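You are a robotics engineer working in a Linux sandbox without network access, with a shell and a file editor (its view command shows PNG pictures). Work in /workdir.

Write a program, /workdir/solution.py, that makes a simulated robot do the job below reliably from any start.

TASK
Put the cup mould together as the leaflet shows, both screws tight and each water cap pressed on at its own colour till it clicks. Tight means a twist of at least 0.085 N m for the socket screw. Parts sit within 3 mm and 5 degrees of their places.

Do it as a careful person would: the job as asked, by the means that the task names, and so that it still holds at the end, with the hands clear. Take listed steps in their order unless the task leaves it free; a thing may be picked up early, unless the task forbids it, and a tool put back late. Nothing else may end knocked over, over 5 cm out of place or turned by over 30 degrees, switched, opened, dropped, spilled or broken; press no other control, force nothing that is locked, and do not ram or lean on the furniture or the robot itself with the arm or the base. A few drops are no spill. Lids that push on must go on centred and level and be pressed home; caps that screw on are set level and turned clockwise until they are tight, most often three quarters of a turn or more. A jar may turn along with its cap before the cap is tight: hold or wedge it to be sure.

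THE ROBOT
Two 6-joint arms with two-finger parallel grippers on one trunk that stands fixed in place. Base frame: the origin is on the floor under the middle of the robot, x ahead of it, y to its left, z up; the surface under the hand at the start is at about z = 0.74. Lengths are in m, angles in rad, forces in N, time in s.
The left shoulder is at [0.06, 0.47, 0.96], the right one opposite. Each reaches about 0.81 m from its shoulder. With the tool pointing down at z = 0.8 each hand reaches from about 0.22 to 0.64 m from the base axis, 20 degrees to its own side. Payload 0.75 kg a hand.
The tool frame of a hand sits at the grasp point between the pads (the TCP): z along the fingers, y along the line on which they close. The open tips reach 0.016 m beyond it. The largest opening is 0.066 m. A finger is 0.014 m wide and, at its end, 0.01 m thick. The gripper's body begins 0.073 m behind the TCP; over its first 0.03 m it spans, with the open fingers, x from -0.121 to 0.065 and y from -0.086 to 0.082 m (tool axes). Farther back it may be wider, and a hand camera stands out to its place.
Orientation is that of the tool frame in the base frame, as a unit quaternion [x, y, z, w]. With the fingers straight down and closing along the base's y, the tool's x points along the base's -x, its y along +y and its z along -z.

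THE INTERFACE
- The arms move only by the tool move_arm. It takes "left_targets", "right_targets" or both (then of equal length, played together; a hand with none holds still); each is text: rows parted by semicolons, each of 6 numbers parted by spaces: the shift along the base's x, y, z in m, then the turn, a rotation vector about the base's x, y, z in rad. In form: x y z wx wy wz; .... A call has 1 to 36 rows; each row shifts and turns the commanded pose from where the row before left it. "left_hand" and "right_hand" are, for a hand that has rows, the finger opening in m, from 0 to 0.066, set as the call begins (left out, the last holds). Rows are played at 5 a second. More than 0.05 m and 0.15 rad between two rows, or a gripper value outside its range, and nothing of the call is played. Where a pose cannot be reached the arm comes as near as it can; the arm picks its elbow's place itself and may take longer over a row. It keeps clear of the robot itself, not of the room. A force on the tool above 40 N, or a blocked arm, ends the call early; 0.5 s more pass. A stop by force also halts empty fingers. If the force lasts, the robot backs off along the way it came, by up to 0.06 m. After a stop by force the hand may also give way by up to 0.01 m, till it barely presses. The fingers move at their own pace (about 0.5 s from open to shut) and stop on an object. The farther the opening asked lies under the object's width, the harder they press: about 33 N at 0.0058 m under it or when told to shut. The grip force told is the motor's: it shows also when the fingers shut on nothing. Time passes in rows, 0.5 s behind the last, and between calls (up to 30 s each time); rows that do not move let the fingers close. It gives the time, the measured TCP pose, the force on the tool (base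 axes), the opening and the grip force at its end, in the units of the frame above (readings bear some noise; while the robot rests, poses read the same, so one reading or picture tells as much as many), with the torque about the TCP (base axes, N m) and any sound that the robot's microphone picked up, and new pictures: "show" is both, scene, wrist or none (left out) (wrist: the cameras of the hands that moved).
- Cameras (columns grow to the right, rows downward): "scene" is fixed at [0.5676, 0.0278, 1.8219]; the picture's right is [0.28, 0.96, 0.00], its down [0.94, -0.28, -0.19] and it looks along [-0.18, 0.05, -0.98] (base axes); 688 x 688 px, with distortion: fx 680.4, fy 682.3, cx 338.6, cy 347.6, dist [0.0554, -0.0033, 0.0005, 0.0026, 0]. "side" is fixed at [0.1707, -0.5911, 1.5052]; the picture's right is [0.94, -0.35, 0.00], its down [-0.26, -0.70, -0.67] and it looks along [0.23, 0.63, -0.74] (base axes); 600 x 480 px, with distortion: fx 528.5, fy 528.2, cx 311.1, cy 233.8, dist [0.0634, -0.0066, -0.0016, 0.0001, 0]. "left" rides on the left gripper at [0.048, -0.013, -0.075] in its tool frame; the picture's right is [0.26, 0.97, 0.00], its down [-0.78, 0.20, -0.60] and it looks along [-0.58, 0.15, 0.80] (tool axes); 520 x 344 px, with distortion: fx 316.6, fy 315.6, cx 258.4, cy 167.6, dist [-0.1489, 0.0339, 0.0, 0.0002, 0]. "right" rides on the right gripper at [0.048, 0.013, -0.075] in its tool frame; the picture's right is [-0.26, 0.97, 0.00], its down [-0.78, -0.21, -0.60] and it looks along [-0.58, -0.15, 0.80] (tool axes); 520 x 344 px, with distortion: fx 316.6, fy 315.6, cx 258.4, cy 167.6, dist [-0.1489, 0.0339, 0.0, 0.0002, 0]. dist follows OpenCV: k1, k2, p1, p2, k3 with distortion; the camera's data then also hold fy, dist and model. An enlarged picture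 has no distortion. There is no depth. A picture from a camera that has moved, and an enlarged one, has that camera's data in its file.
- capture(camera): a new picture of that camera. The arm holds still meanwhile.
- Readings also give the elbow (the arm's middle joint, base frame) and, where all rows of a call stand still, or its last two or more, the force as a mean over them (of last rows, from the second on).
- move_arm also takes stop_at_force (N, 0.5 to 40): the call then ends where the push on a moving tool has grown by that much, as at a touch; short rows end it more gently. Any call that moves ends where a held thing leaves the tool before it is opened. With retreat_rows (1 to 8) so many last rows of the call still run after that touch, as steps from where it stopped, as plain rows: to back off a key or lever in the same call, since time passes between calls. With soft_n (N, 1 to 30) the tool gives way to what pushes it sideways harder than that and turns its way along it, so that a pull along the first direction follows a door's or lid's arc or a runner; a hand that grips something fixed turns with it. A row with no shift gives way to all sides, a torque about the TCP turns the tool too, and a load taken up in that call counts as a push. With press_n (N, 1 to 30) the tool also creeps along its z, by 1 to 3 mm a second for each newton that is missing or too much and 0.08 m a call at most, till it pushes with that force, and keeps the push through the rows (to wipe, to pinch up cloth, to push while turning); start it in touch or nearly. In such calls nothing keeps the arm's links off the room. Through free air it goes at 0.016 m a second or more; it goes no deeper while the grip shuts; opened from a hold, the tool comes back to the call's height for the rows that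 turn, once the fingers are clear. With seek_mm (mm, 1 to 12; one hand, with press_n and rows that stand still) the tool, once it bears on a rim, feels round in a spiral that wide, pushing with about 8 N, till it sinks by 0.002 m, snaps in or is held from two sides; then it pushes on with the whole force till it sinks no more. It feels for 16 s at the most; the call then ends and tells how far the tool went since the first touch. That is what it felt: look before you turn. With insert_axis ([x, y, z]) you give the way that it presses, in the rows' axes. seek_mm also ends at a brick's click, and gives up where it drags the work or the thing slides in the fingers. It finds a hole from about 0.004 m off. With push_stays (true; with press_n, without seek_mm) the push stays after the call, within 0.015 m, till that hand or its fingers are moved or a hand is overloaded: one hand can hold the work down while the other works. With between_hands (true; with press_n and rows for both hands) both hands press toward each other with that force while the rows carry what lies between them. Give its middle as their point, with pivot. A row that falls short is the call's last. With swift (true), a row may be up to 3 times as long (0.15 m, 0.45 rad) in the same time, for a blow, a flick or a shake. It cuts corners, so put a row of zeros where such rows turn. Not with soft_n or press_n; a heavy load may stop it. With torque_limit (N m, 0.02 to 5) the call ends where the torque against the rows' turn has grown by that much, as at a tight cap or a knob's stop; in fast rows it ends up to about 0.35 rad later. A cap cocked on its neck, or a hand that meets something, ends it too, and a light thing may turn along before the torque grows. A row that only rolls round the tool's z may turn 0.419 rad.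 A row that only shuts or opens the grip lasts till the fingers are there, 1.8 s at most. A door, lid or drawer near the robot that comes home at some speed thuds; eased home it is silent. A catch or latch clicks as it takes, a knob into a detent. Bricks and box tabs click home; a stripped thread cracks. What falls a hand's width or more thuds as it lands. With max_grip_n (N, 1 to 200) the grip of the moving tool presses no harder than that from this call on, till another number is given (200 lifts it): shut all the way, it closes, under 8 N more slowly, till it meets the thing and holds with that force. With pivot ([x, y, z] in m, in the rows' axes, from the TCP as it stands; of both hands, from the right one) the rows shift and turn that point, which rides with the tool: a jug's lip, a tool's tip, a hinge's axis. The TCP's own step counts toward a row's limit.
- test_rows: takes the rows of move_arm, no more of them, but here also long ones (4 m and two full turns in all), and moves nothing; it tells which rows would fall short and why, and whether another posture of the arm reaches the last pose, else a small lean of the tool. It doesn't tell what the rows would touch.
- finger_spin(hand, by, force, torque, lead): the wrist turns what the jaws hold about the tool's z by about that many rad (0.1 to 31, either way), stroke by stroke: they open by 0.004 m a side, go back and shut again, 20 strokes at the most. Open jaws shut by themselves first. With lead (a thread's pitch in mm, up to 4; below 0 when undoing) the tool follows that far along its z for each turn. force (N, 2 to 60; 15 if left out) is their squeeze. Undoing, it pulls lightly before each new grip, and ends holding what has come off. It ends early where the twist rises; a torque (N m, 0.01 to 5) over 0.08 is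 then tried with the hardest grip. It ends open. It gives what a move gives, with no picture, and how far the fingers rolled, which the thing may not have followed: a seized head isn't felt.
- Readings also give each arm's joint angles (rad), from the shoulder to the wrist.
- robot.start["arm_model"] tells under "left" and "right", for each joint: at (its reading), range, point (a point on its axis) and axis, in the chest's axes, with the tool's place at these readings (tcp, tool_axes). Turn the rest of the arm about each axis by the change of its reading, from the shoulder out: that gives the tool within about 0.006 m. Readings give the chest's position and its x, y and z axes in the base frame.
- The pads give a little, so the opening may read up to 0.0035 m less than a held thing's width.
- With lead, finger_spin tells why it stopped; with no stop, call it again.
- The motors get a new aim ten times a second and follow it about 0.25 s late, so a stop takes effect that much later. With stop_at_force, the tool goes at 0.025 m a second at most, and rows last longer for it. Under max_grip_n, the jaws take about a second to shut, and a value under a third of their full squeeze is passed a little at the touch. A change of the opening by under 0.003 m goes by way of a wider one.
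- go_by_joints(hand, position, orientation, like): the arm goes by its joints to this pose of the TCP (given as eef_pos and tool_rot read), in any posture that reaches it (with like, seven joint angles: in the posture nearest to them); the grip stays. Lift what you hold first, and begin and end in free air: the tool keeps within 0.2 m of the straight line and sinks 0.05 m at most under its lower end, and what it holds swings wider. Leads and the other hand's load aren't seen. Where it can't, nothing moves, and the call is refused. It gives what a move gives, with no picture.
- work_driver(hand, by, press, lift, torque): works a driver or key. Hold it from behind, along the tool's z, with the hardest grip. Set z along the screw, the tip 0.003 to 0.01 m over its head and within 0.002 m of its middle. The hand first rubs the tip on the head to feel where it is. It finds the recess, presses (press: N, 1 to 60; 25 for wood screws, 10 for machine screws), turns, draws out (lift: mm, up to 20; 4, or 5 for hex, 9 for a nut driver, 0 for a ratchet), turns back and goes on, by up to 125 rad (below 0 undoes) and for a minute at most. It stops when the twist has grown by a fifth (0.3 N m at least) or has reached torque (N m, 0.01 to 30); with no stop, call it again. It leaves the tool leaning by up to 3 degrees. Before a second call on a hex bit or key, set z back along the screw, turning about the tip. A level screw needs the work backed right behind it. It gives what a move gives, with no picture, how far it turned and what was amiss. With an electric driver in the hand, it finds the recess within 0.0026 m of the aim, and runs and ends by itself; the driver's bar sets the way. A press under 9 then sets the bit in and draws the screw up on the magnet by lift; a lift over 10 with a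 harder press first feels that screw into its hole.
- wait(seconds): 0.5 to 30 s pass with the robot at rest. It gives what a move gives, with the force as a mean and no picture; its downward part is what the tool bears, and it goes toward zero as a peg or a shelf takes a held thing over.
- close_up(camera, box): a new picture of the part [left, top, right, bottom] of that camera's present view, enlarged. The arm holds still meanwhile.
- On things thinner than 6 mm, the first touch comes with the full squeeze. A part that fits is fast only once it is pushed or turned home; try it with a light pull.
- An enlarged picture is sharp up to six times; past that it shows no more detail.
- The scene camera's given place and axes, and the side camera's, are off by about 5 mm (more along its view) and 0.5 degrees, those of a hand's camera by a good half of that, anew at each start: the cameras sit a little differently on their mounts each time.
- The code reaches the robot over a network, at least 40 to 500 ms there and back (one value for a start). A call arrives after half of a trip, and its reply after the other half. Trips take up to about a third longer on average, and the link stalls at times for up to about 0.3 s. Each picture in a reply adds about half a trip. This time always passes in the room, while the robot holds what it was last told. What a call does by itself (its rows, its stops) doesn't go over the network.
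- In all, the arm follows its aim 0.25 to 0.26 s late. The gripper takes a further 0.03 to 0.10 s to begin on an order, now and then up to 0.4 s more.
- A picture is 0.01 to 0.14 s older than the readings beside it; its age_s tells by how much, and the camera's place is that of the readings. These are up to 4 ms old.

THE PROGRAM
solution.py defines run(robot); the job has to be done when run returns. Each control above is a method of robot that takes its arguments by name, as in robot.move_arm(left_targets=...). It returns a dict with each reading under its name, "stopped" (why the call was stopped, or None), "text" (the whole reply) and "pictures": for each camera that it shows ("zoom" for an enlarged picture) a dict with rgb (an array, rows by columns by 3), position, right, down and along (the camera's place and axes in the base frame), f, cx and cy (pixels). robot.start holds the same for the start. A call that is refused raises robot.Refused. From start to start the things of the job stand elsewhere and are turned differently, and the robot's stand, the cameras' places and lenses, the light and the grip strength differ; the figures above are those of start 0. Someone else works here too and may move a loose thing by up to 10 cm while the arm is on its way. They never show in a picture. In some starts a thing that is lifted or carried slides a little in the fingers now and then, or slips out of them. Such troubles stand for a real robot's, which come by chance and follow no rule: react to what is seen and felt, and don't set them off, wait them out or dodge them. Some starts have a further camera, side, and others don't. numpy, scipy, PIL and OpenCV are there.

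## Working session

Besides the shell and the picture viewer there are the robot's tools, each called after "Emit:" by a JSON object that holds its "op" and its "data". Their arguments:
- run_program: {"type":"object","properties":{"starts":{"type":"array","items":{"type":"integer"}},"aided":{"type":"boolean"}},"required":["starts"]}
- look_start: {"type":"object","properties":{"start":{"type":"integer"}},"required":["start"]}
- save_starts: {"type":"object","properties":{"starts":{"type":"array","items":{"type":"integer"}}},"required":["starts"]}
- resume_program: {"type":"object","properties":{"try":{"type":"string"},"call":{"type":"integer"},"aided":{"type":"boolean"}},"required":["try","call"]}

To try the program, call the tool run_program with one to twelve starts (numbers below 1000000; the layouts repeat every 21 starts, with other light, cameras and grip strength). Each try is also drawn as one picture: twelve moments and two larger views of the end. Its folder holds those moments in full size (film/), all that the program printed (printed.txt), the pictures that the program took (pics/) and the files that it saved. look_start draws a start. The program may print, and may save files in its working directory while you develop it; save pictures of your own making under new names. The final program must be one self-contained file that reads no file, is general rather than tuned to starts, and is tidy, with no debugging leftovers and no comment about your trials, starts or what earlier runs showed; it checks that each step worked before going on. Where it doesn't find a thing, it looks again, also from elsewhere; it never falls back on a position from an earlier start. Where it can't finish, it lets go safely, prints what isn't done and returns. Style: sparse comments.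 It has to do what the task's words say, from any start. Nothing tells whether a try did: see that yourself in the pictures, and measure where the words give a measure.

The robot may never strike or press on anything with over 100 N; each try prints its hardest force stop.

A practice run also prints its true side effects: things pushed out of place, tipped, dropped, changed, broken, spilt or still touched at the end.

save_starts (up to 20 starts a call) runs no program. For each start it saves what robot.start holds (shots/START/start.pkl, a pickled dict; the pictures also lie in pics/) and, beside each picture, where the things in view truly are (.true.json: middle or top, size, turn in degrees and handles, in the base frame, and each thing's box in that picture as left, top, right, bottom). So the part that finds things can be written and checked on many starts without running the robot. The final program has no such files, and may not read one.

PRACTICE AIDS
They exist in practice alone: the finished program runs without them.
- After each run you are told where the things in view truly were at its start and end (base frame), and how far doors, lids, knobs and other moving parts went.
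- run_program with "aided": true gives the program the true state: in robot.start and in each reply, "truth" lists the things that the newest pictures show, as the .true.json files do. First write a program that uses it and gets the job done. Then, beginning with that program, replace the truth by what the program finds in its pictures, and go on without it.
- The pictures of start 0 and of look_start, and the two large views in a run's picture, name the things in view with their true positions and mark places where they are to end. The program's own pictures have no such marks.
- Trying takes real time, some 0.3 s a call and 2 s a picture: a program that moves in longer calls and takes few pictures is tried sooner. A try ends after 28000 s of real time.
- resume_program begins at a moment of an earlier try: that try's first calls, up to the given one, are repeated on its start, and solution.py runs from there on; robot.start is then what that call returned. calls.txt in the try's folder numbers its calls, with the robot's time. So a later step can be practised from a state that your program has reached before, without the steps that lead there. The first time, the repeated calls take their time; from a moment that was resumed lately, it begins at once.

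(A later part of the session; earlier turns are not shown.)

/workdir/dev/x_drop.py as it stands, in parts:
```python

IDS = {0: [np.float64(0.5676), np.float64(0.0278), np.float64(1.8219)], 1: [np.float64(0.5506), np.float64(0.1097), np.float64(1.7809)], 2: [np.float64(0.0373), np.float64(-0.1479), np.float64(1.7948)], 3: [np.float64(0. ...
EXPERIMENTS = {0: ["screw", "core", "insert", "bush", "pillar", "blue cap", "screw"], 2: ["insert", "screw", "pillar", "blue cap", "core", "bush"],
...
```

```bash
cd /workdir; F='locate\|   top\|barred\|in hand\|still there\|found\|seen \|at grasp\|lifted\| load \| target \|ready\| top \| dipped\| touch\| rubbed\| hover '; dev/L 021_start4 | grep -v "$F" | sed 's/np.float64//g' | awk -F'[[ ]' '$2>=812' | cut -c1-150 | head -90; echo; dev/L 021_start5 | grep -v "$F" | sed 's/np.float64//g' | awk -F'[[ ]' '($2>=680 && $2<=722) || ($2>=830 && $2<1130)' | cut -c1-170
```

```text
[812 p185 2086s 2808r] stroke [105. 45. 12. -5.]
[815 p186 2095s 2815r] posts 59 [array([0.05, 0.22, 0.11]), array([-0.28, 0.04, 0.11])]
[823 p190 2120s 2840r] hovering [-1.34 -0.69 2.77 -0.37 0.35 -0.92]
[838 p194 2158s 2874r] pecked [-1.54 0.17 0.37 -0.29 0.89 -0.99]
[848 p198 2189s 2913r] pecked [-0.19 0.12 -3.5 -0.6 0.3 -0.84]
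[848 p198 2189s 2913r] NOTE pecks key screw 2
[849 p198 2203s 2924r] TRUTH [0.444, 0.037, 0.818] [0.806, 0.83] -17.0
[849 p198 2203s 2924r] TRUTH [0.476, -0.077, 0.818] [0.806, 0.83] -33.0
[849 p198 2203s 2924r] turned [-2.23 -1.57 -6.42 -1.26 0.56 1.62] [-5.0, -8.5, -0.2] [0.13, -0.09, 0.41] 0.0151
[851 p198 2206s 2928r] turned back [ 1.17 0.62 0.81 -0.21 -0.28 9.66] [5.3, 7.3, -1.3] [-0.22, 0.06, -0.01] 0.0152
[852 p198 2211s 2932r] eased out [-1.45 1.94 11.57 0.11 0.06 9.67] [4.2, 4.6, -2.4] [-0.04, -0.06, 0.03] 0.0152
[858 p200 2232s 2947r] NOTE twisted [27.7 17.4 17.4] 0.81
[858 p200 2232s 2947r] stroke [100. 43. 10. 5.]
[863 p201 2253s 2958r] wide 0.61 0.71 [ 0.7 0.8 -1. -38.4 39.7 -1.8]
[864 p201 2257s 2961r] posts 52 [array([0.06, 0.21, 0.13]), array([-0.28, 0.02, 0.11])]
[871 p205 2281s 2987r] hovering [ 3.13 3.98 15.73 1.02 -2.79 1.33]
[886 p209 2324s 3039r] pecked [-0.02 0.21 -4.3 -0.5 0.83 -0.42]
[886 p209 2324s 3039r] NOTE pecks key screw 1
[887 p209 2337s 3050r] TRUTH [0.444, 0.037, 0.818] [0.806, 0.83] -36.0
[887 p209 2337s 3050r] turned [-1.13 1.42 -5.18 -0.27 0.14 1.62] [-3.2, -7.7, 1.8] [0.2, -0.16, 0.36] 0.0153
[889 p209 2340s 3053r] turned back [-0.3 -0.11 -0.47 0.1 -0.06 9.51] [6.4, 10.7, 2.6] [-0.2, 0.0, -0.05] 0.0152
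[890 p209 2346s 3058r] eased out [-1.12 -0.9 4.4 0.04 0.59 9.37] [5.4, 9.6, -1.8] [-0.01, -0.01, -0.05] 0.0152
[896 p211 2366s 3073r] NOTE twisted [24.8 18.5 18.5] 0.74
[900 p212 2386s 3085r] posts 55 [array([-0.07, 0.33, 0.15]), array([-0.35, 0.12, 0.15])]
[906 p216 2403s 3103r] hovering [ 0.44 2.22 3.2 0.81 -0.34 -0.71]
[920 p220 2437s 3133r] pecked [ 0.2 -0.39 -0.38 0.53 1.29 -1.67]
[936 p224 2475s 3164r] pecked [-0.56 2.22 -2.62 0.27 0.16 -0.65]
[951 p228 2509s 3194r] pecked [-0.66 -2.95 0.71 -0.43 -0.57 -0.34]
[966 p232 2543s 3225r] pecked [-0.63 -0.01 -0.33 -0.06 0.11 -0.85]
[981 p236 2581s 3254r] pecked [ 0.6 -1.8 0.76 -0.68 -0.06 0.59]
[996 p240 2616s 3282r] pecked [-0.38 3.42 1.08 0.82 -0.02 -0.25]
[1011 p244 2649s 3306r] pecked [-0.63 0.81 -0.51 -0.01 1.89 -0.23]
[1026 p248 2683s 3334r] pecked [ 0.59 -3.3 0.71 0.02 -1.37 -0.66]
[1034 p252 2706s 3355r] pecked [-0.82 0.82 -4.43 0.73 0.58 -1.24]
[1034 p252 2706s 3355r] NOTE pecks key holder 9
[1035 p252 2717s 3360r] down [-0.64 0.77 24.8 0.08 0.36 -0.24] [-2.2, -0.9, 1.0]
[1036 p252 2719s 3361r] down [-0.61 0.15 13.64 0.02 0.37 -0.2 ] [0.5, -0.9, 2.5]
[1037 p252 2721s 3362r] down [-0.65 -0.07 1.64 -0.05 0.38 -0.21] [1.1, 0.2, 0.5]
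[1038 p252 2722s 3363r] down [ 0.24 -0.05 -0.04 0.11 -0.22 -0.19] [-1.5, 0.3, 1.6]
[1044 p253 2741s 3374r] bush left 22.0 [((1.5), (-0.39), 0.038, 0.055, 0.082, 0.0), ((7.5), (0.65), 0.038, 0.055, 0.025, 0.0)] [ 0.4019 -0.0548 0.752 
[1057 p255 2778s 3392r] gripped 0.0228 20.5 [-0.3 0.6 0.1 -0.8 0.3 2.5]
[1070 p259 2805s 3413r] wide 0.78 0.79 [ 0.2 -0.2 -0.2 -15.6 -11.7 0.1]
[1070 p259 2805s 3413r] now at [-0.18 -0.09 10.65 -0.24 -0.09 0.24]
[1072 p260 2810s 3421r] now at [ 0.15 0.46 7.73 -0.02 -1.45 -0.06]
[1073 p260 2814s 3424r] down [-0.63 -0.36 1.39 0. -0.06 -0.17] [-5.6, 7.0, -0.3]
[1074 p260 2815s 3426r] down [-0.63 -0.36 1.39 0. -0.06 -0.17] [-3.7, 4.0, 1.7]
[1075 p260 2817s 3429r] pressed 6 [-0.31 -0.35 0.19 -0. 0.05 -0.17] [-4.3, 5.2, 1.6]
[1076 p261 2817s 3430r] sits [-0.57 -0.07 -0.04 0.01 0.12 -0.22]
[1080 p262 2824s 3437r] placed bush True 0.86 [-0. 0.1 -0.3 0.9 -2.9 -0. ]
[1081 p262 2828s 3439r] collar left 29.0 [((1.4), (-1.17), 0.062, 0.055, 0.025, 0.0), ((4.1), (0.65), 0.062, 0.055, 0.025, 0.0)] [ 0.3443 -0.1313 0.74
[1090 p264 2848s 3450r] gripped 0.0463 21.0 [ 0.2 -0.3 -0.1 -8.5 -4. 0.9]
[1105 p268 2879s 3476r] now at [-0.96 -0.19 5.95 0.24 -3.32 0.74]
[1106 p268 2884s 3480r] down [-0.81 -0.18 0.41 0.18 -0.21 0.04] [-6.2, 8.6, 0.7]
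[1107 p268 2885s 3482r] pressed 6 [-1.44 -0.7 -1.43 0.04 0.12 -0.01] [-5.1, 6.7, 2.8]
[1108 p269 2885s 3484r] sits [-0.73 -0.38 0.12 -0.07 0.09 0.16]
[1112 p270 2892s 3491r] placed collar True 0.86 [-0.6 -0.1 -0.2 0.7 -2.6 -0. ]
[1113 p270 2897s 3493r] red cap left 54.0 [((1.8), (-2.22), 0.036, 0.055, 0.025, 0.0), ((9.1), (1.18), 0.028, 0.055, 0.082, 0.0)] [0.4573 0.1597 0.74 
[1121 p272 2917s 3503r] gripped 0.0197 21.4 [-0.2 -0.2 -0.4 -1.2 -3.1 -3.9]
[1123 p273 2922s 3507r] wide 0.74 0.75 [ 1.7 2. -0. 26.3 -19.3 -0.1]
[1137 p276 2957s 3534r] now at [-0.21 0.49 10.89 -0.18 -0.43 0.09]
[1138 p276 2960s 3536r] down [0.37 1.39 1.1 0.22 0.02 0.11] [-2.9, 9.3, 4.2]
[1139 p276 2962s 3537r] down [ 1.67 0.52 1.49 0.19 -0.17 0.13] [-3.4, 4.0, 4.4]
[1140 p276 2963s 3538r] pressed 6 [ 1.76 0.8 1.1 -0.04 -0.32 0.31] [-1.6, 1.5, 8.1]
[1141 p277 2963s 3539r] sits [ 1.87 -0.29 1.43 -0.18 0.05 0.25]
[1142 p277 2966s 3541r] down [ 0.78 -0.64 1. 0.05 -0.32 -0.19] [1.3, -3.1, -1.8]
[1143 p277 2970s 3544r] pressed 10 [ 0.42 -0.11 1.94 -0.13 -0.31 -0.01] [2.3, -6.6, 1.2]
[1144 p278 2970s 3545r] sits [ 0.96 0.46 1.68 -0.15 -0.15 0.03]
[1145 p278 2973s 3547r] down [ 1.21 0.08 1.79 -0.15 -0.12 0.01] [-3.4, 10.1, 4.6]
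[1146 p278 2978s 3549r] TEXT heard: snap
[1146 p278 2978s 3549r] pressed 14 [ 1.97 1.09 -0.46 -0.04 0.18 0.22] [-1.6, 6.0, 10.9]
[1147 p279 2978s 3551r] sits [ 1.31 0.17 0.43 -0.12 1.01 0.14]
[1151 p280 2984s 3556r] placed red cap True 0.68 [ 0.1 -0. 0.6 5. 7.9 0. ]
[1152 p280 2990s 3559r] blue cap left 0.0 [((0.2), (-0.91), 0.036, 0.055, 0.025, 0.0), ((0.7), (0.65), 0.036, 0.055, 0.082, 0.0)] [0.3022 0.1711 0.74 
[1159 p282 3009s 3572r] gripped 0.0196 20.8 [-0.3 1.4 -0.3 -1.4 -3.4 -2.1]
[1161 p283 3015s 3578r] wide 0.66 0.65 [-0.7 1.1 0.8 4.5 3.1 0. ]
[1174 p286 3046s 3607r] now at [ 0.35 0.17 10.06 0. -0.61 0.61]
[1175 p286 3050s 3610r] down [ 1.58 0.58 0.83 0.18 -0.41 -0.3 ] [-6.8, 6.2, 3.4]
[1176 p286 3052s 3612r] pressed 6 [ 2.34 0.67 1.12 0.17 -0.35 -0.12] [-5.9, 7.0, 7.4]
[1177 p287 3052s 3615r] sits [ 1.71 0.35 0.23 0.1 -0.47 -0.1 ]
[1178 p287 3058s 3619r] pressed 10 [ 1.23 -0.1 0.52 -0.02 -0.31 0.07] [-4.6, 5.6, 7.7]
[1179 p288 3058s 3622r] sits [ 1.81 0.19 0.31 -0.02 -1.56 0.07]
[1180 p288 3064s 3626r] TEXT heard: snap
[1180 p288 3064s 3626r] pressed 14 [ 0.78 0.01 -1.78 -0.2 -1.29 0.09] [-2.1, 2.4, 8.1]
[1181 p289 3064s 3628r] sits [ 1.74 0.28 -0.87 -0.2 -2.43 0.11]
[1185 p290 3072s 3636r] placed blue cap True 0.72 [ 0.3 -0.2 -0.4 2.6 1.5 -0. ]
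[1187 p290 3087s 3642r] NOTE end

[682 p176 1767s 2351r] shut 3 0.0076 [-0.5 0.6 1.2 -0.3 12.6 -4.6]
[683 p176 1774s 2364r] TRUTH [0.494, 0.237, 0.818] [0.806, 0.83] -141.0
[683 p176 1774s 2364r] turned 1439.0 0.0077 [-1.7, 0.0, -5.2] [-0.03, -0.06, 0.09] [-0.3 -1. 1. 1. 1.9 0. ]
[692 p177 1795s 2374r] shut 4 0.0082 [ 0.3 1.8 -0. 5.2 -0.8 1.6]
[693 p177 1798s 2378r] TEXT stopped in row 10 (left hand): the held thing left the tool; the commanded pose is now the measured one
[693 p177 1798s 2378r] TRUTH [0.492, 0.236, 0.818] [0.806, 0.83] -146.0
[693 p177 1798s 2378r] TROUBLE the left arm was stopped: stopped in row 10 (left hand): the held thing left the tool; the commanded pose is now the measured one
[695 p177 1803s 2381r] run in left 0.0 [ 60. -120.] [0.0041 0. 0.034 ]
[703 p178 1820s 2392r] shut 4 0.0077 [-0.4 -1.6 1.7 -4.6 13.7 4.3]
[704 p178 1823s 2396r] TRUTH [0.493, 0.236, 0.818] [0.806, 0.83] -158.0
[704 p178 1823s 2396r] turned 1468.0 0.0085 [-6.4, 4.1, 3.0] [-0.01, 0.01, 0.13] [-0.7 -1.7 1.7 -0.6 -7.1 -0. ]
[708 p180 1828s 2401r] heading 21.9 0.67
[714 p180 1841s 2407r] shut 4 0.0079 [ 0.8 0.5 1.5 2.3 4.6 -8.4]
[715 p180 1844s 2411r] turned 1498.0 0.0083 [-3.6, 2.6, 4.4] [0.0, -0.01, 0.08] [ 1.5 0.4 0.8 2.5 -1.2 0. ]
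[719 p182 1849s 2416r] heading 21.1 0.68
[719 p182 1849s 2416r] NOTE seated 1498.0
[720 p182 1854s 2418r] run in left 8.0 [ 52.5 -127.5] [0.0023 0. 0.0351]
[833 p197 2134s 2650r] heading 52.9 0.69
[833 p197 2134s 2650r] NOTE seated 1500.0
[834 p197 2139s 2653r] key right 59.99999999999999 Stance(cost=(2.2076280086054796), turn=array([[-0.9703, -0.2419, 0. , 0. ],
[842 p199 2168s 2667r] gripped 0.0151 32.9 [ 0.7 -0.6 0.8 -6.6 -0.6 -10.2]
[854 p203 2197s 2686r] gripped 0.0149 32.8 [-0.3 -1. 1.6 -1.4 -4.7 0.6]
[859 p204 2206s 2692r] stroke [ 30. 21. -12. -80.]
[863 p205 2223s 2702r] posts 36 [array([-0.33, -0.09, 0.1 ]), array([-0.03, -0.22, 0.1 ])]
[871 p209 2251s 2728r] hovering [ 1.44 1.58 3.48 0.57 0.75 -0.48]
[886 p213 2288s 2762r] pecked [ 2.59 -2.58 0.16 0.7 -0.96 -1.03]
[902 p217 2328s 2804r] pecked [ 2. -0.28 0.31 0.47 -0.26 0.34]
[918 p221 2369s 2848r] pecked [-1.46 -1.4 0.42 -0.06 0.63 0.24]
[934 p225 2411s 2892r] pecked [ 0.4 -2.64 0.31 -0.37 -0.11 1. ]
[947 p229 2447s 2932r] pecked [ 0.94 0.01 -1.05 0.24 0.37 0.34]
[963 p233 2487s 2976r] pecked [-0.2 0.16 -1.92 0.15 0.97 -0. ]
[963 p233 2487s 2976r] NOTE pecks key screw 6
[964 p233 2501s 2989r] TRUTH [0.492, 0.237, 0.818] [0.806, 0.83] -177.0
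[964 p233 2501s 2989r] TRUTH [0.525, 0.123, 0.818] [0.806, 0.831] 113.0
[964 p233 2501s 2989r] turned [-1.19 -0.7 -4.22 -1.14 0.54 1.47] [7.8, -6.3, -4.1] [0.24, -0.23, 0.56] 0.015
[966 p233 2504s 2993r] TRUTH [0.526, 0.123, 0.818] [0.806, 0.83] 114.0
[966 p233 2504s 2993r] turned back [-0.9 -0.5 0.22 -0.06 0.05 9.63] [-4.8, 3.9, 0.4] [-0.12, -0.04, -0.11] 0.0149
[967 p233 2509s 2998r] TRUTH [0.526, 0.123, 0.818] [0.806, 0.83] 113.0
[967 p233 2509s 2998r] eased out [-1.37 -0.75 8.88 0.13 0.06 9.76] [-4.7, 4.5, 1.3] [-0.09, 0.08, -0.04] 0.0148
[972 p235 2526s 3011r] NOTE twisted [ 3.4 17.7 17.7] 0.71
[972 p235 2526s 3011r] stroke [ 22. -7. -40. -88.]
[976 p236 2546s 3021r] wide 0.19 0.74 [ -2.4 0.4 -5.8 -4.1 -46.8 5.9]
[977 p236 2549s 3024r] posts 49 [array([-0.25, -0.12, 0.1 ]), array([ 0.01, -0.22, 0.1 ])]
[985 p240 2574s 3047r] hovering [ 2.28 -1.01 9.32 -0.71 0.25 1.66]
[1000 p244 2611s 3083r] pecked [-0.84 -0.2 -1.22 1.17 0.65 5.23]
[1017 p248 2652s 3130r] pecked [-0.28 0.56 -2.16 0.81 1.67 -2.18]
[1017 p248 2652s 3130r] NOTE pecks key screw 2
[1018 p248 2666s 3143r] TRUTH [0.526, 0.123, 0.818] [0.806, 0.83] 87.0
[1018 p248 2666s 3143r] turned [-2.95 -0.33 -5.76 -0.05 0.72 0.17] [-6.3, 3.6, 0.4] [0.09, 0.0, 0.01] 0.0149
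[1020 p248 2670s 3147r] turned back [ 0.54 0.19 0.05 -0.01 -0.01 9.36] [-6.3, 4.8, 0.7] [-0.12, 0.04, 0.03] 0.0149
[1021 p248 2675s 3152r] eased out [-1.01 -0.4 8.37 0.12 0.24 9.47] [-5.1, 4.8, -0.3] [-0.13, -0.09, 0.02] 0.0148
[1026 p250 2693s 3167r] NOTE twisted [26.5 26.5 26.5] 0.82
[1030 p251 2713s 3178r] wide 0.59 0.73 [-0.7 2.5 0.5 21.1 5.9 -7.9]
[1038 p253 2734s 3192r] gripped 0.0151 33.2 [ 0.3 1. -0.5 -12.7 -7.7 -4. ]
[1048 p255 2759s 3211r] posts 81 [array([-0.06, 0.24, 0.17]), array([-0.28, -0.01, 0.17])]
[1054 p259 2778s 3235r] hovering [-1.2 0.16 5.32 -0.13 -0.49 -0.27]
[1068 p263 2815s 3266r] pecked [-1.01 0.68 2.64 1.1 -1.3 0.69]
[1082 p267 2850s 3293r] pecked [ 3.23 1.04 2.76 0.08 0.78 -0.05]
[1096 p271 2884s 3323r] pecked [ 1.45 0.66 3.44 0.05 -0.45 0.86]
[1110 p275 2922s 3354r] pecked [ 1.03 -0.94 5.04 -0.13 0. 1.01]
[1124 p279 2956s 3385r] pecked [ -0.8 0.84 -11.16 0.86 0.05 0.88]
[1124 p279 2956s 3385r] NOTE pecks key holder 5
[1125 p279 2970s 3391r] down [ 0.46 1.25 18.05 0.23 -0.19 0.36] [14.0, 4.9, -4.0]
[1126 p279 2972s 3392r] down [ 0.13 0.41 8.78 -0.27 -0.24 0.41] [-5.3, -2.2, 3.1]
[1127 p279 2974s 3393r] down [ 2.21 -0.67 4.04 -0.37 -0.52 0.1 ] [-9.0, -4.1, 0.9]
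[1128 p279 2976s 3394r] down [ 1.79 -0.44 3.57 -0.3 -0.32 0.2 ] [-9.5, -3.1, 2.6]
```

```bash
cd /workdir; F='locate\|   top\|barred\|in hand\|still there\|found\|seen \|at grasp\|lifted\| load \| target \|ready\| top \| dipped\| touch\| rubbed\| hover '; dev/L 021_start5 | grep -v "$F" | sed 's/np.float64//g' | awk -F'[[ ]' '($2>=608 && $2<=835)' | cut -c1-150; dev/L 021_start4 | grep "TRUTH\|turned [0-9]\|heading" | awk -F'[[ ]' '($2>=570 && $2<=800)' | cut -c1-150
```

```text
[608 p167 1541s 2139r] pecked [ 0.78 -0.48 -4.11 0.53 0.55 -0.75]
[608 p167 1541s 2139r] NOTE pecks screw runner 3
[609 p167 1551s 2145r] TRUTH [0.529, 0.124, 0.826] [0.814, 0.839] 119.0
[609 p167 1551s 2145r] down [ 2.01 0.28 2.52 0.06 0.08 -0.08] [0.8, -0.4, 2.7]
[610 p167 1553s 2147r] TRUTH [0.528, 0.124, 0.825] [0.813, 0.837] 119.0
[610 p167 1553s 2147r] down [0.72 0.97 0.6 0.09 0.15 0.05] [2.9, -2.2, -2.9]
[614 p167 1569s 2160r] TRUTH [0.527, 0.124, 0.822] [0.81, 0.834] 121.0
[616 p168 1572s 2163r] placed screw False 0.57 [-0.1 -0.5 -0.5 3.9 -0.9 -0. ]
[617 p168 1577s 2165r] run in left 0.0 [ 67.5 -112.5] [0.0041 0. 0.034 ]
[625 p169 1596s 2174r] TRUTH [0.494, 0.238, 0.822] [0.81, 0.834] -141.0
[625 p169 1596s 2174r] TRUTH [0.527, 0.124, 0.822] [0.81, 0.834] 120.0
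[625 p169 1596s 2174r] shut 4 0.0077 [-0.2 -0.3 3.7 7. 3.9 6.1]
[626 p169 1603s 2189r] TRUTH [0.494, 0.238, 0.821] [0.809, 0.833] 38.0
[626 p169 1603s 2189r] turned 180.0 0.0077 [5.4, -2.5, -2.6] [-0.1, -0.09, 0.07] [ 1.1 1. 4.6 -4.5 -0.6 0. ]
[635 p170 1623s 2200r] TRUTH [0.494, 0.238, 0.821] [0.809, 0.833] 39.0
[635 p170 1623s 2200r] shut 4 0.0082 [ 0.3 0.7 2.5 0.6 -2.2 4.3]
[636 p170 1630s 2213r] TRUTH [0.494, 0.238, 0.821] [0.809, 0.833] -142.0
[636 p170 1630s 2213r] turned 360.0 0.0082 [7.8, -3.4, -1.7] [0.09, 0.18, -0.02] [ 0.3 -0.7 2.6 -3.7 8. -0. ]
[645 p171 1651s 2224r] shut 4 0.0081 [-0.9 -2.7 1.5 -6.4 -1.2 -9. ]
[646 p171 1658s 2238r] TRUTH [0.494, 0.238, 0.82] [0.808, 0.832] 39.0
[646 p171 1658s 2238r] turned 539.0 0.0081 [8.6, -3.6, -3.3] [0.06, 0.12, -0.02] [ 2.2 2.3 1.6 -1.3 -4.7 -0. ]
[652 p172 1674s 2249r] TRUTH [0.528, 0.124, 0.822] [0.81, 0.834] 121.0
[652 p172 1674s 2249r] shut 1 0.0079 [-1.3 0. 1.2 -2.8 6.4 -0.8]
[653 p172 1681s 2264r] TRUTH [0.494, 0.238, 0.82] [0.808, 0.832] -141.0
[653 p172 1681s 2264r] TRUTH [0.528, 0.124, 0.822] [0.81, 0.834] 120.0
[653 p172 1681s 2264r] turned 719.0 0.0079 [8.1, -3.6, -1.6] [0.07, 0.12, 0.0] [ 0.7 0.4 1.1 -5.2 0.8 0. ]
[660 p173 1698s 2276r] shut 2 0.008 [-0.8 -0. 0.8 -2.1 5.7 -0. ]
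[661 p173 1706s 2290r] TRUTH [0.494, 0.238, 0.819] [0.807, 0.831] 39.0
[661 p173 1706s 2290r] turned 899.0 0.008 [2.7, -1.1, -3.5] [-0.02, 0.07, 0.0] [ 0.9 0.8 0.7 1.5 7.4 -0. ]
[666 p174 1718s 2299r] shut 0 0.0086 [-1.1 -1.1 0.5 -2.8 4.6 12.5]
[667 p174 1726s 2314r] TRUTH [0.494, 0.237, 0.819] [0.807, 0.831] -142.0
[667 p174 1726s 2314r] turned 1079.0 0.0086 [6.5, -3.1, -2.8] [0.01, 0.19, 0.04] [ 0.1 -0.7 0.5 1.3 2.9 0. ]
[673 p175 1741s 2323r] shut 1 0.0082 [-1. 0.1 0.3 -1.3 2.4 -4. ]
[674 p175 1748s 2338r] TRUTH [0.494, 0.237, 0.818] [0.806, 0.83] 39.0
[674 p175 1748s 2338r] turned 1259.0 0.0082 [7.0, -2.9, -2.0] [0.06, 0.16, 0.04] [ 0.5 -0.5 0.4 4.9 5.5 0. ]
[682 p176 1767s 2351r] shut 3 0.0076 [-0.5 0.6 1.2 -0.3 12.6 -4.6]
[683 p176 1774s 2364r] TRUTH [0.494, 0.237, 0.818] [0.806, 0.83] -141.0
[683 p176 1774s 2364r] turned 1439.0 0.0077 [-1.7, 0.0, -5.2] [-0.03, -0.06, 0.09] [-0.3 -1. 1. 1. 1.9 0. ]
[692 p177 1795s 2374r] shut 4 0.0082 [ 0.3 1.8 -0. 5.2 -0.8 1.6]
[693 p177 1798s 2378r] TEXT stopped in row 10 (left hand): the held thing left the tool; the commanded pose is now the measured one
[693 p177 1798s 2378r] TRUTH [0.492, 0.236, 0.818] [0.806, 0.83] -146.0
[693 p177 1798s 2378r] TROUBLE the left arm was stopped: stopped in row 10 (left hand): the held thing left the tool; the commanded pose is now the me
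[695 p177 1803s 2381r] run in left 0.0 [ 60. -120.] [0.0041 0. 0.034 ]
[703 p178 1820s 2392r] shut 4 0.0077 [-0.4 -1.6 1.7 -4.6 13.7 4.3]
[704 p178 1823s 2396r] TRUTH [0.493, 0.236, 0.818] [0.806, 0.83] -158.0
[704 p178 1823s 2396r] turned 1468.0 0.0085 [-6.4, 4.1, 3.0] [-0.01, 0.01, 0.13] [-0.7 -1.7 1.7 -0.6 -7.1 -0. ]
[708 p180 1828s 2401r] heading 21.9 0.67
[714 p180 1841s 2407r] shut 4 0.0079 [ 0.8 0.5 1.5 2.3 4.6 -8.4]
[715 p180 1844s 2411r] turned 1498.0 0.0083 [-3.6, 2.6, 4.4] [0.0, -0.01, 0.08] [ 1.5 0.4 0.8 2.5 -1.2 0. ]
[719 p182 1849s 2416r] heading 21.1 0.68
[719 p182 1849s 2416r] NOTE seated 1498.0
[720 p182 1854s 2418r] run in left 8.0 [ 52.5 -127.5] [0.0023 0. 0.0351]
[727 p183 1868s 2425r] shut 3 0.0088 [-0.1 -0.3 3. 0.2 -4.6 -3.5]
[728 p183 1875s 2433r] TRUTH [0.526, 0.122, 0.822] [0.81, 0.834] -54.0
[728 p183 1875s 2433r] turned 180.0 0.0088 [0.3, -0.2, 0.2] [0.09, 0.17, -0.05] [-0.4 -1.7 2.8 7.9 1.4 0. ]
[729 p183 1876s 2434r] TRUTH [0.526, 0.122, 0.822] [0.81, 0.834] -53.0
[737 p184 1895s 2443r] shut 4 0.0089 [-0.1 -0.4 3. -6.7 -1.2 -7.4]
[738 p184 1902s 2452r] TRUTH [0.493, 0.237, 0.818] [0.806, 0.83] -159.0
[738 p184 1902s 2452r] TRUTH [0.526, 0.122, 0.821] [0.809, 0.833] 133.0
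[738 p184 1902s 2452r] turned 360.0 0.0085 [-9.5, 5.1, 0.7] [-0.07, -0.11, 0.05] [-0.9 -1.8 2. 6.8 3.5 0. ]
[747 p185 1922s 2464r] shut 4 0.0084 [ 0.2 -0.5 3.2 2.4 -4. -3.7]
[748 p185 1929s 2471r] TRUTH [0.526, 0.122, 0.821] [0.809, 0.833] -43.0
[748 p185 1929s 2471r] turned 540.0 0.0083 [-9.0, 3.9, 1.0] [-0.16, -0.18, 0.05] [-1.1 -0.7 1.8 -0.7 -2.5 -0. ]
[749 p185 1930s 2472r] TRUTH [0.493, 0.237, 0.818] [0.806, 0.83] -158.0
[757 p186 1949s 2481r] TRUTH [0.494, 0.236, 0.818] [0.806, 0.83] -157.0
[757 p186 1949s 2481r] TRUTH [0.528, 0.122, 0.821] [0.809, 0.833] -39.0
[757 p186 1949s 2481r] shut 4 0.0075 [ 2.2 -0.5 3.1 4.3 -12.9 5.4]
[758 p186 1956s 2490r] TRUTH [0.493, 0.236, 0.818] [0.806, 0.83] -158.0
[758 p186 1956s 2490r] TRUTH [0.527, 0.122, 0.82] [0.808, 0.832] 142.0
[758 p186 1956s 2490r] turned 721.0 0.0075 [2.2, -1.6, 4.2] [0.15, 0.14, -0.04] [ 0.3 -1.4 2.7 -2.6 -6.8 -0. ]
[767 p187 1977s 2503r] shut 4 0.0082 [ -0.4 -1.7 -0.8 -15.3 11.5 -13. ]
[768 p187 1984s 2519r] TRUTH [0.526, 0.122, 0.82] [0.808, 0.832] -36.0
[768 p187 1984s 2519r] turned 901.0 0.0082 [2.2, -1.8, 0.9] [0.14, 0.18, 0.0] [-0.2 -0.6 -0.9 -9.8 -9.5 0. ]
[777 p188 2006s 2539r] TRUTH [0.525, 0.123, 0.82] [0.808, 0.832] -36.0
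[777 p188 2006s 2539r] shut 4 0.0082 [-0.7 0.4 0.7 1.1 2.1 -1.9]
[778 p188 2013s 2549r] TRUTH [0.526, 0.123, 0.819] [0.807, 0.831] 144.0
[778 p188 2013s 2549r] turned 1081.0 0.0082 [-11.5, 7.1, 0.1] [-0.06, -0.1, 0.02] [0.1 0.1 0.2 1.2 1.2 0. ]
[787 p189 2034s 2562r] TRUTH [0.493, 0.236, 0.818] [0.806, 0.83] -157.0
[787 p189 2034s 2562r] TRUTH [0.528, 0.122, 0.819] [0.807, 0.831] 142.0
[787 p189 2034s 2562r] shut 4 0.0 [ 3.5 -1. 8.8 -10.5 7.9 9.5]
[787 p189 2034s 2562r] turned 1081.0 0.0 [-0.5, 0.9, 0.7] [0.07, 0.1, -0.01] [ 3.5 -1. 8.8 -10.5 7.9 9.5]
[796 p190 2049s 2571r] TRUTH [0.492, 0.237, 0.818] [0.806, 0.83] -158.0
[796 p190 2049s 2571r] shut 4 0.0083 [ -1.6 -1.1 1.8 0.8 -11. -0.1]
[797 p190 2056s 2582r] TRUTH [0.493, 0.236, 0.818] [0.806, 0.83] -157.0
[797 p190 2056s 2582r] TRUTH [0.528, 0.122, 0.819] [0.807, 0.831] -36.0
[797 p190 2056s 2582r] turned 1261.0 0.0074 [-11.0, 6.5, 2.1] [-0.14, -0.1, 0.08] [ 1.7 -0.4 0.5 6.1 9.3 -0. ]
[798 p190 2057s 2584r] TRUTH [0.528, 0.122, 0.819] [0.807, 0.831] -37.0
[806 p191 2076s 2596r] shut 4 0.0081 [ 0.1 0.4 0.4 13.2 -4.1 4.4]
[807 p191 2083s 2606r] TRUTH [0.492, 0.236, 0.818] [0.806, 0.83] -158.0
[807 p191 2083s 2606r] TRUTH [0.526, 0.122, 0.818] [0.806, 0.83] 144.0
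[807 p191 2083s 2606r] turned 1440.0 0.0081 [-11.5, 7.6, -0.4] [-0.12, -0.11, 0.06] [-0.3 -0.6 -0.2 3.8 16.5 -0.1]
[811 p193 2092s 2613r] heading 24.1 0.71
[817 p193 2104s 2621r] shut 4 0.0082 [ 0.1 -0.5 0.3 8.1 -8.3 0.1]
[818 p193 2108s 2626r] TRUTH [0.525, 0.123, 0.819] [0.807, 0.831] 114.0
[818 p193 2108s 2626r] turned 1470.0 0.0082 [13.1, -10.5, 0.6] [0.12, 0.07, 0.0] [-0.6 -0.4 1.1 -8.1 3.7 0. ]
[819 p193 2109s 2628r] TRUTH [0.526, 0.123, 0.818] [0.806, 0.83] 114.0
[822 p195 2112s 2632r] heading 54.0 0.69
[828 p195 2126s 2641r] TRUTH [0.526, 0.122, 0.818] [0.806, 0.83] 115.0
[828 p195 2126s 2641r] shut 4 0.0086 [ 0.4 -0.2 2.7 7.7 -10.3 5. ]
[829 p195 2129s 2645r] TRUTH [0.526, 0.122, 0.818] [0.806, 0.83] 113.0
[829 p195 2129s 2645r] turned 1500.0 0.0074 [2.9, -2.2, -6.5] [-0.1, -0.15, -0.01] [ 0.9 -0.4 2.9 -7.9 2.2 0. ]
[833 p197 2134s 2650r] heading 52.9 0.69
[833 p197 2134s 2650r] NOTE seated 1500.0
[834 p197 2139s 2653r] key right 59.99999999999999 Stance(cost=(2.2076280086054796), turn=array([[-0.9703, -0.2419, 0. , 0. ],
[570 p149 1455s 2145r] TRUTH [0.475, -0.079, 0.824] [0.812, 0.836] 25.0
[573 p151 1462s 2165r] TRUTH [0.442, 0.036, 0.822] [0.81, 0.834] 3.0
[573 p151 1462s 2165r] TRUTH [0.476, -0.078, 0.822] [0.81, 0.834] 25.0
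[574 p151 1470s 2179r] TRUTH [0.476, -0.077, 0.823] [0.811, 0.835] 24.0
[576 p151 1473s 2183r] TRUTH [0.476, -0.078, 0.822] [0.81, 0.834] 24.0
[587 p153 1498s 2200r] TRUTH [0.475, -0.078, 0.822] [0.81, 0.834] 31.0
[588 p153 1505s 2212r] TRUTH [0.476, -0.078, 0.822] [0.81, 0.834] -144.0
[588 p153 1505s 2212r] turned 180.0 0.0091 [7.5, 8.0, -5.2] [-0.16, 0.06, 0.02] [-0.3 0.2 1.2 -3.8 -1.5 -0. ]
[589 p153 1507s 2215r] TRUTH [0.476, -0.078, 0.822] [0.81, 0.834] -143.0
[596 p154 1530s 2238r] TRUTH [0.442, 0.036, 0.822] [0.81, 0.834] 4.0
[596 p154 1530s 2238r] TRUTH [0.477, -0.078, 0.821] [0.809, 0.833] 41.0
[596 p154 1530s 2238r] turned 360.0 0.0089 [9.7, 8.8, -2.5] [-0.01, 0.15, 0.0] [ 1. 1. 0.9 1.1 -9.3 0. ]
[604 p155 1548s 2250r] TRUTH [0.477, -0.078, 0.821] [0.809, 0.833] 42.0
[605 p155 1556s 2265r] TRUTH [0.442, 0.036, 0.822] [0.81, 0.834] 3.0
[605 p155 1556s 2265r] TRUTH [0.477, -0.078, 0.821] [0.809, 0.833] -136.0
[605 p155 1556s 2265r] turned 540.0 0.0088 [4.3, 3.7, -6.1] [0.09, -0.16, 0.04] [ 0.8 0.2 -0.8 3.1 4.4 0. ]
[614 p156 1575s 2283r] TRUTH [0.442, 0.036, 0.822] [0.81, 0.834] 4.0
[615 p156 1582s 2298r] TRUTH [0.478, -0.078, 0.82] [0.808, 0.832] 47.0
[615 p156 1582s 2298r] turned 720.0 0.0087 [8.1, 9.0, -3.7] [-0.09, -0.01, 0.03] [0.3 1.6 0.5 6. 8.1 0. ]
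[623 p157 1606s 2326r] TRUTH [0.478, -0.078, 0.82] [0.808, 0.832] -132.0
[623 p157 1606s 2326r] turned 900.0 0.0086 [7.9, 8.4, -3.6] [-0.08, 0.17, -0.02] [ 0.7 1.4 0.4 -6.1 7.1 0. ]
[631 p158 1630s 2365r] TRUTH [0.478, -0.078, 0.819] [0.807, 0.831] 52.0
[631 p158 1630s 2365r] turned 1080.0 0.0086 [7.4, 7.8, -5.7] [-0.01, -0.07, 0.04] [-0.6 2. 0.1 5.7 1.2 -0. ]
[632 p158 1632s 2367r] TRUTH [0.477, -0.077, 0.819] [0.807, 0.831] 51.0
[640 p159 1651s 2385r] TRUTH [0.443, 0.036, 0.822] [0.81, 0.834] 3.0
[641 p159 1658s 2404r] TRUTH [0.476, -0.078, 0.819] [0.807, 0.831] -126.0
[641 p159 1658s 2404r] turned 1259.0 0.0084 [8.2, 9.2, -0.4] [-0.14, 0.16, 0.02] [-2.1 1.7 -0.8 3.7 3.4 -0. ]
[650 p160 1678s 2433r] TRUTH [0.443, 0.037, 0.822] [0.81, 0.834] 2.0
[650 p160 1678s 2433r] TRUTH [0.476, -0.078, 0.819] [0.807, 0.831] -127.0
[651 p160 1686s 2451r] TRUTH [0.443, 0.036, 0.822] [0.81, 0.834] 3.0
[651 p160 1686s 2451r] TRUTH [0.476, -0.078, 0.818] [0.806, 0.83] 55.0
[651 p160 1686s 2451r] turned 1439.0 0.0087 [0.6, 1.1, -6.3] [0.07, -0.21, 0.0] [-1.4 1. 0.3 -9.6 3.1 -0. ]
[661 p161 1708s 2478r] TRUTH [0.477, -0.078, 0.818] [0.806, 0.83] 26.0
[661 p161 1708s 2478r] turned 1469.0 0.0084 [-2.5, -3.2, 3.0] [-0.08, 0.0, 0.04] [ 0.5 -1.3 -0. -5.1 7.2 -0. ]
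[665 p163 1713s 2485r] heading 26.8 0.79
[668 p163 1721s 2493r] TRUTH [0.443, 0.037, 0.822] [0.81, 0.834] 4.0
[668 p163 1721s 2493r] TRUTH [0.478, -0.077, 0.818] [0.806, 0.83] -2.0
[668 p163 1721s 2493r] turned 1499.0 0.0091 [-10.2, -9.9, 0.1] [0.0, -0.14, 0.05] [ 0.2 -0.6 0.5 -6.8 10.9 -0. ]
[672 p165 1726s 2499r] heading 57.9 0.74
[678 p165 1738s 2526r] TRUTH [0.443, 0.037, 0.822] [0.81, 0.834] 3.0
[678 p165 1738s 2526r] TRUTH [0.477, -0.077, 0.818] [0.806, 0.83] -3.0
[679 p165 1741s 2530r] TRUTH [0.477, -0.077, 0.818] [0.806, 0.83] -13.0
[679 p165 1741s 2530r] turned 1528.0 0.0092 [-7.1, -6.7, 0.0] [0.02, -0.08, 0.06] [-1. 0.6 0.2 -7. 2.5 -0. ]
[683 p167 1746s 2535r] heading 46.6 0.76
[687 p167 1755s 2543r] TRUTH [0.476, -0.077, 0.818] [0.806, 0.83] -14.0
[688 p167 1758s 2547r] TRUTH [0.476, -0.077, 0.818] [0.806, 0.83] -15.0
[688 p167 1758s 2547r] turned 1558.0 0.0086 [-4.3, -5.6, 4.6] [-0.09, 0.06, 0.07] [-0.7 -0.7 -0.4 -2.6 6.1 -0. ]
[692 p169 1763s 2553r] heading 45.1 0.81
[704 p170 1802s 2571r] TRUTH [0.443, 0.037, 0.823] [0.811, 0.835] 3.0
[705 p170 1808s 2581r] TRUTH [0.444, 0.037, 0.822] [0.81, 0.834] -173.0
[705 p170 1808s 2581r] turned 179.0 0.0085 [-9.1, 10.3, 1.1] [-0.05, -0.1, 0.02] [ 2.3 0.6 0.8 -11.5 -6.9 0. ]
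[714 p171 1828s 2595r] TRUTH [0.443, 0.037, 0.822] [0.81, 0.834] -172.0
[715 p171 1835s 2604r] TRUTH [0.443, 0.038, 0.821] [0.809, 0.833] 11.0
[715 p171 1835s 2604r] turned 359.0 0.0087 [-5.4, 6.7, 1.4] [0.03, 0.01, 0.03] [ 0.6 0.2 1.8 7.3 12.5 -0. ]
[725 p172 1861s 2626r] TRUTH [0.442, 0.038, 0.821] [0.809, 0.833] -167.0
[725 p172 1861s 2626r] TRUTH [0.476, -0.076, 0.818] [0.806, 0.83] -14.0
[725 p172 1861s 2626r] turned 539.0 0.0085 [-9.4, 10.6, 0.1] [-0.16, -0.1, 0.01] [-0.8 0.6 0.1 7.3 9.1 -0. ]
[734 p173 1882s 2638r] TRUTH [0.442, 0.038, 0.821] [0.809, 0.833] -168.0
[735 p173 1890s 2648r] TRUTH [0.442, 0.038, 0.82] [0.808, 0.832] 13.0
[735 p173 1890s 2648r] turned 719.0 0.0082 [4.8, -5.5, 3.2] [0.21, 0.12, 0.01] [-1.7 -0.5 1.6 0.2 1.8 -0. ]
[745 p174 1917s 2669r] TRUTH [0.442, 0.038, 0.82] [0.808, 0.832] -166.0
[745 p174 1917s 2669r] turned 899.0 0.0083 [-8.9, 8.1, 0.1] [-0.08, -0.14, 0.03] [-1.2 0.1 -1. -5. -3.9 0. ]
[752 p175 1939s 2688r] TRUTH [0.442, 0.038, 0.819] [0.807, 0.831] 15.0
[752 p175 1939s 2688r] turned 1078.0 0.0085 [-9.5, 8.9, 0.0] [-0.09, -0.1, 0.02] [-0.4 -0. 0.8 -2.8 -4.2 -0. ]
[761 p176 1959s 2700r] TRUTH [0.477, -0.077, 0.818] [0.806, 0.83] -15.0
[762 p176 1966s 2710r] TRUTH [0.444, 0.037, 0.819] [0.807, 0.831] -164.0
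[762 p176 1966s 2710r] turned 1258.0 0.0077 [-7.4, 7.5, 1.4] [-0.18, -0.04, 0.0] [ 2.7 0.6 2.8 -11.9 -3.6 0. ]
[771 p177 1992s 2735r] TRUTH [0.444, 0.036, 0.818] [0.806, 0.83] 16.0
[771 p177 1992s 2735r] turned 1437.0 0.0082 [-8.8, 9.2, 1.1] [-0.07, -0.2, 0.04] [ 2.2 -0.9 1.3 -0. 4.4 -0. ]
[781 p178 2016s 2755r] TRUTH [0.444, 0.036, 0.818] [0.806, 0.83] -14.0
[781 p178 2016s 2755r] turned 1467.0 0.0079 [8.6, -10.9, -0.6] [0.17, 0.01, 0.06] [-0. -1.1 1.4 -0.8 6. -0. ]
[785 p180 2020s 2761r] heading 45.9 0.76
[791 p180 2032s 2776r] TRUTH [0.443, 0.037, 0.818] [0.806, 0.83] -13.0
[791 p180 2032s 2776r] TRUTH [0.477, -0.077, 0.818] [0.806, 0.83] -14.0
[792 p180 2035s 2780r] TRUTH [0.443, 0.037, 0.818] [0.806, 0.83] -16.0
[792 p180 2035s 2780r] TRUTH [0.477, -0.077, 0.818] [0.806, 0.83] -15.0
[792 p180 2035s 2780r] turned 1497.0 0.0086 [3.3, -4.6, -7.2] [0.07, -0.08, 0.01] [-0.1 0.4 -0.2 6.1 10.9 -0. ]
[796 p182 2040s 2785r] heading 43.3 0.78
```

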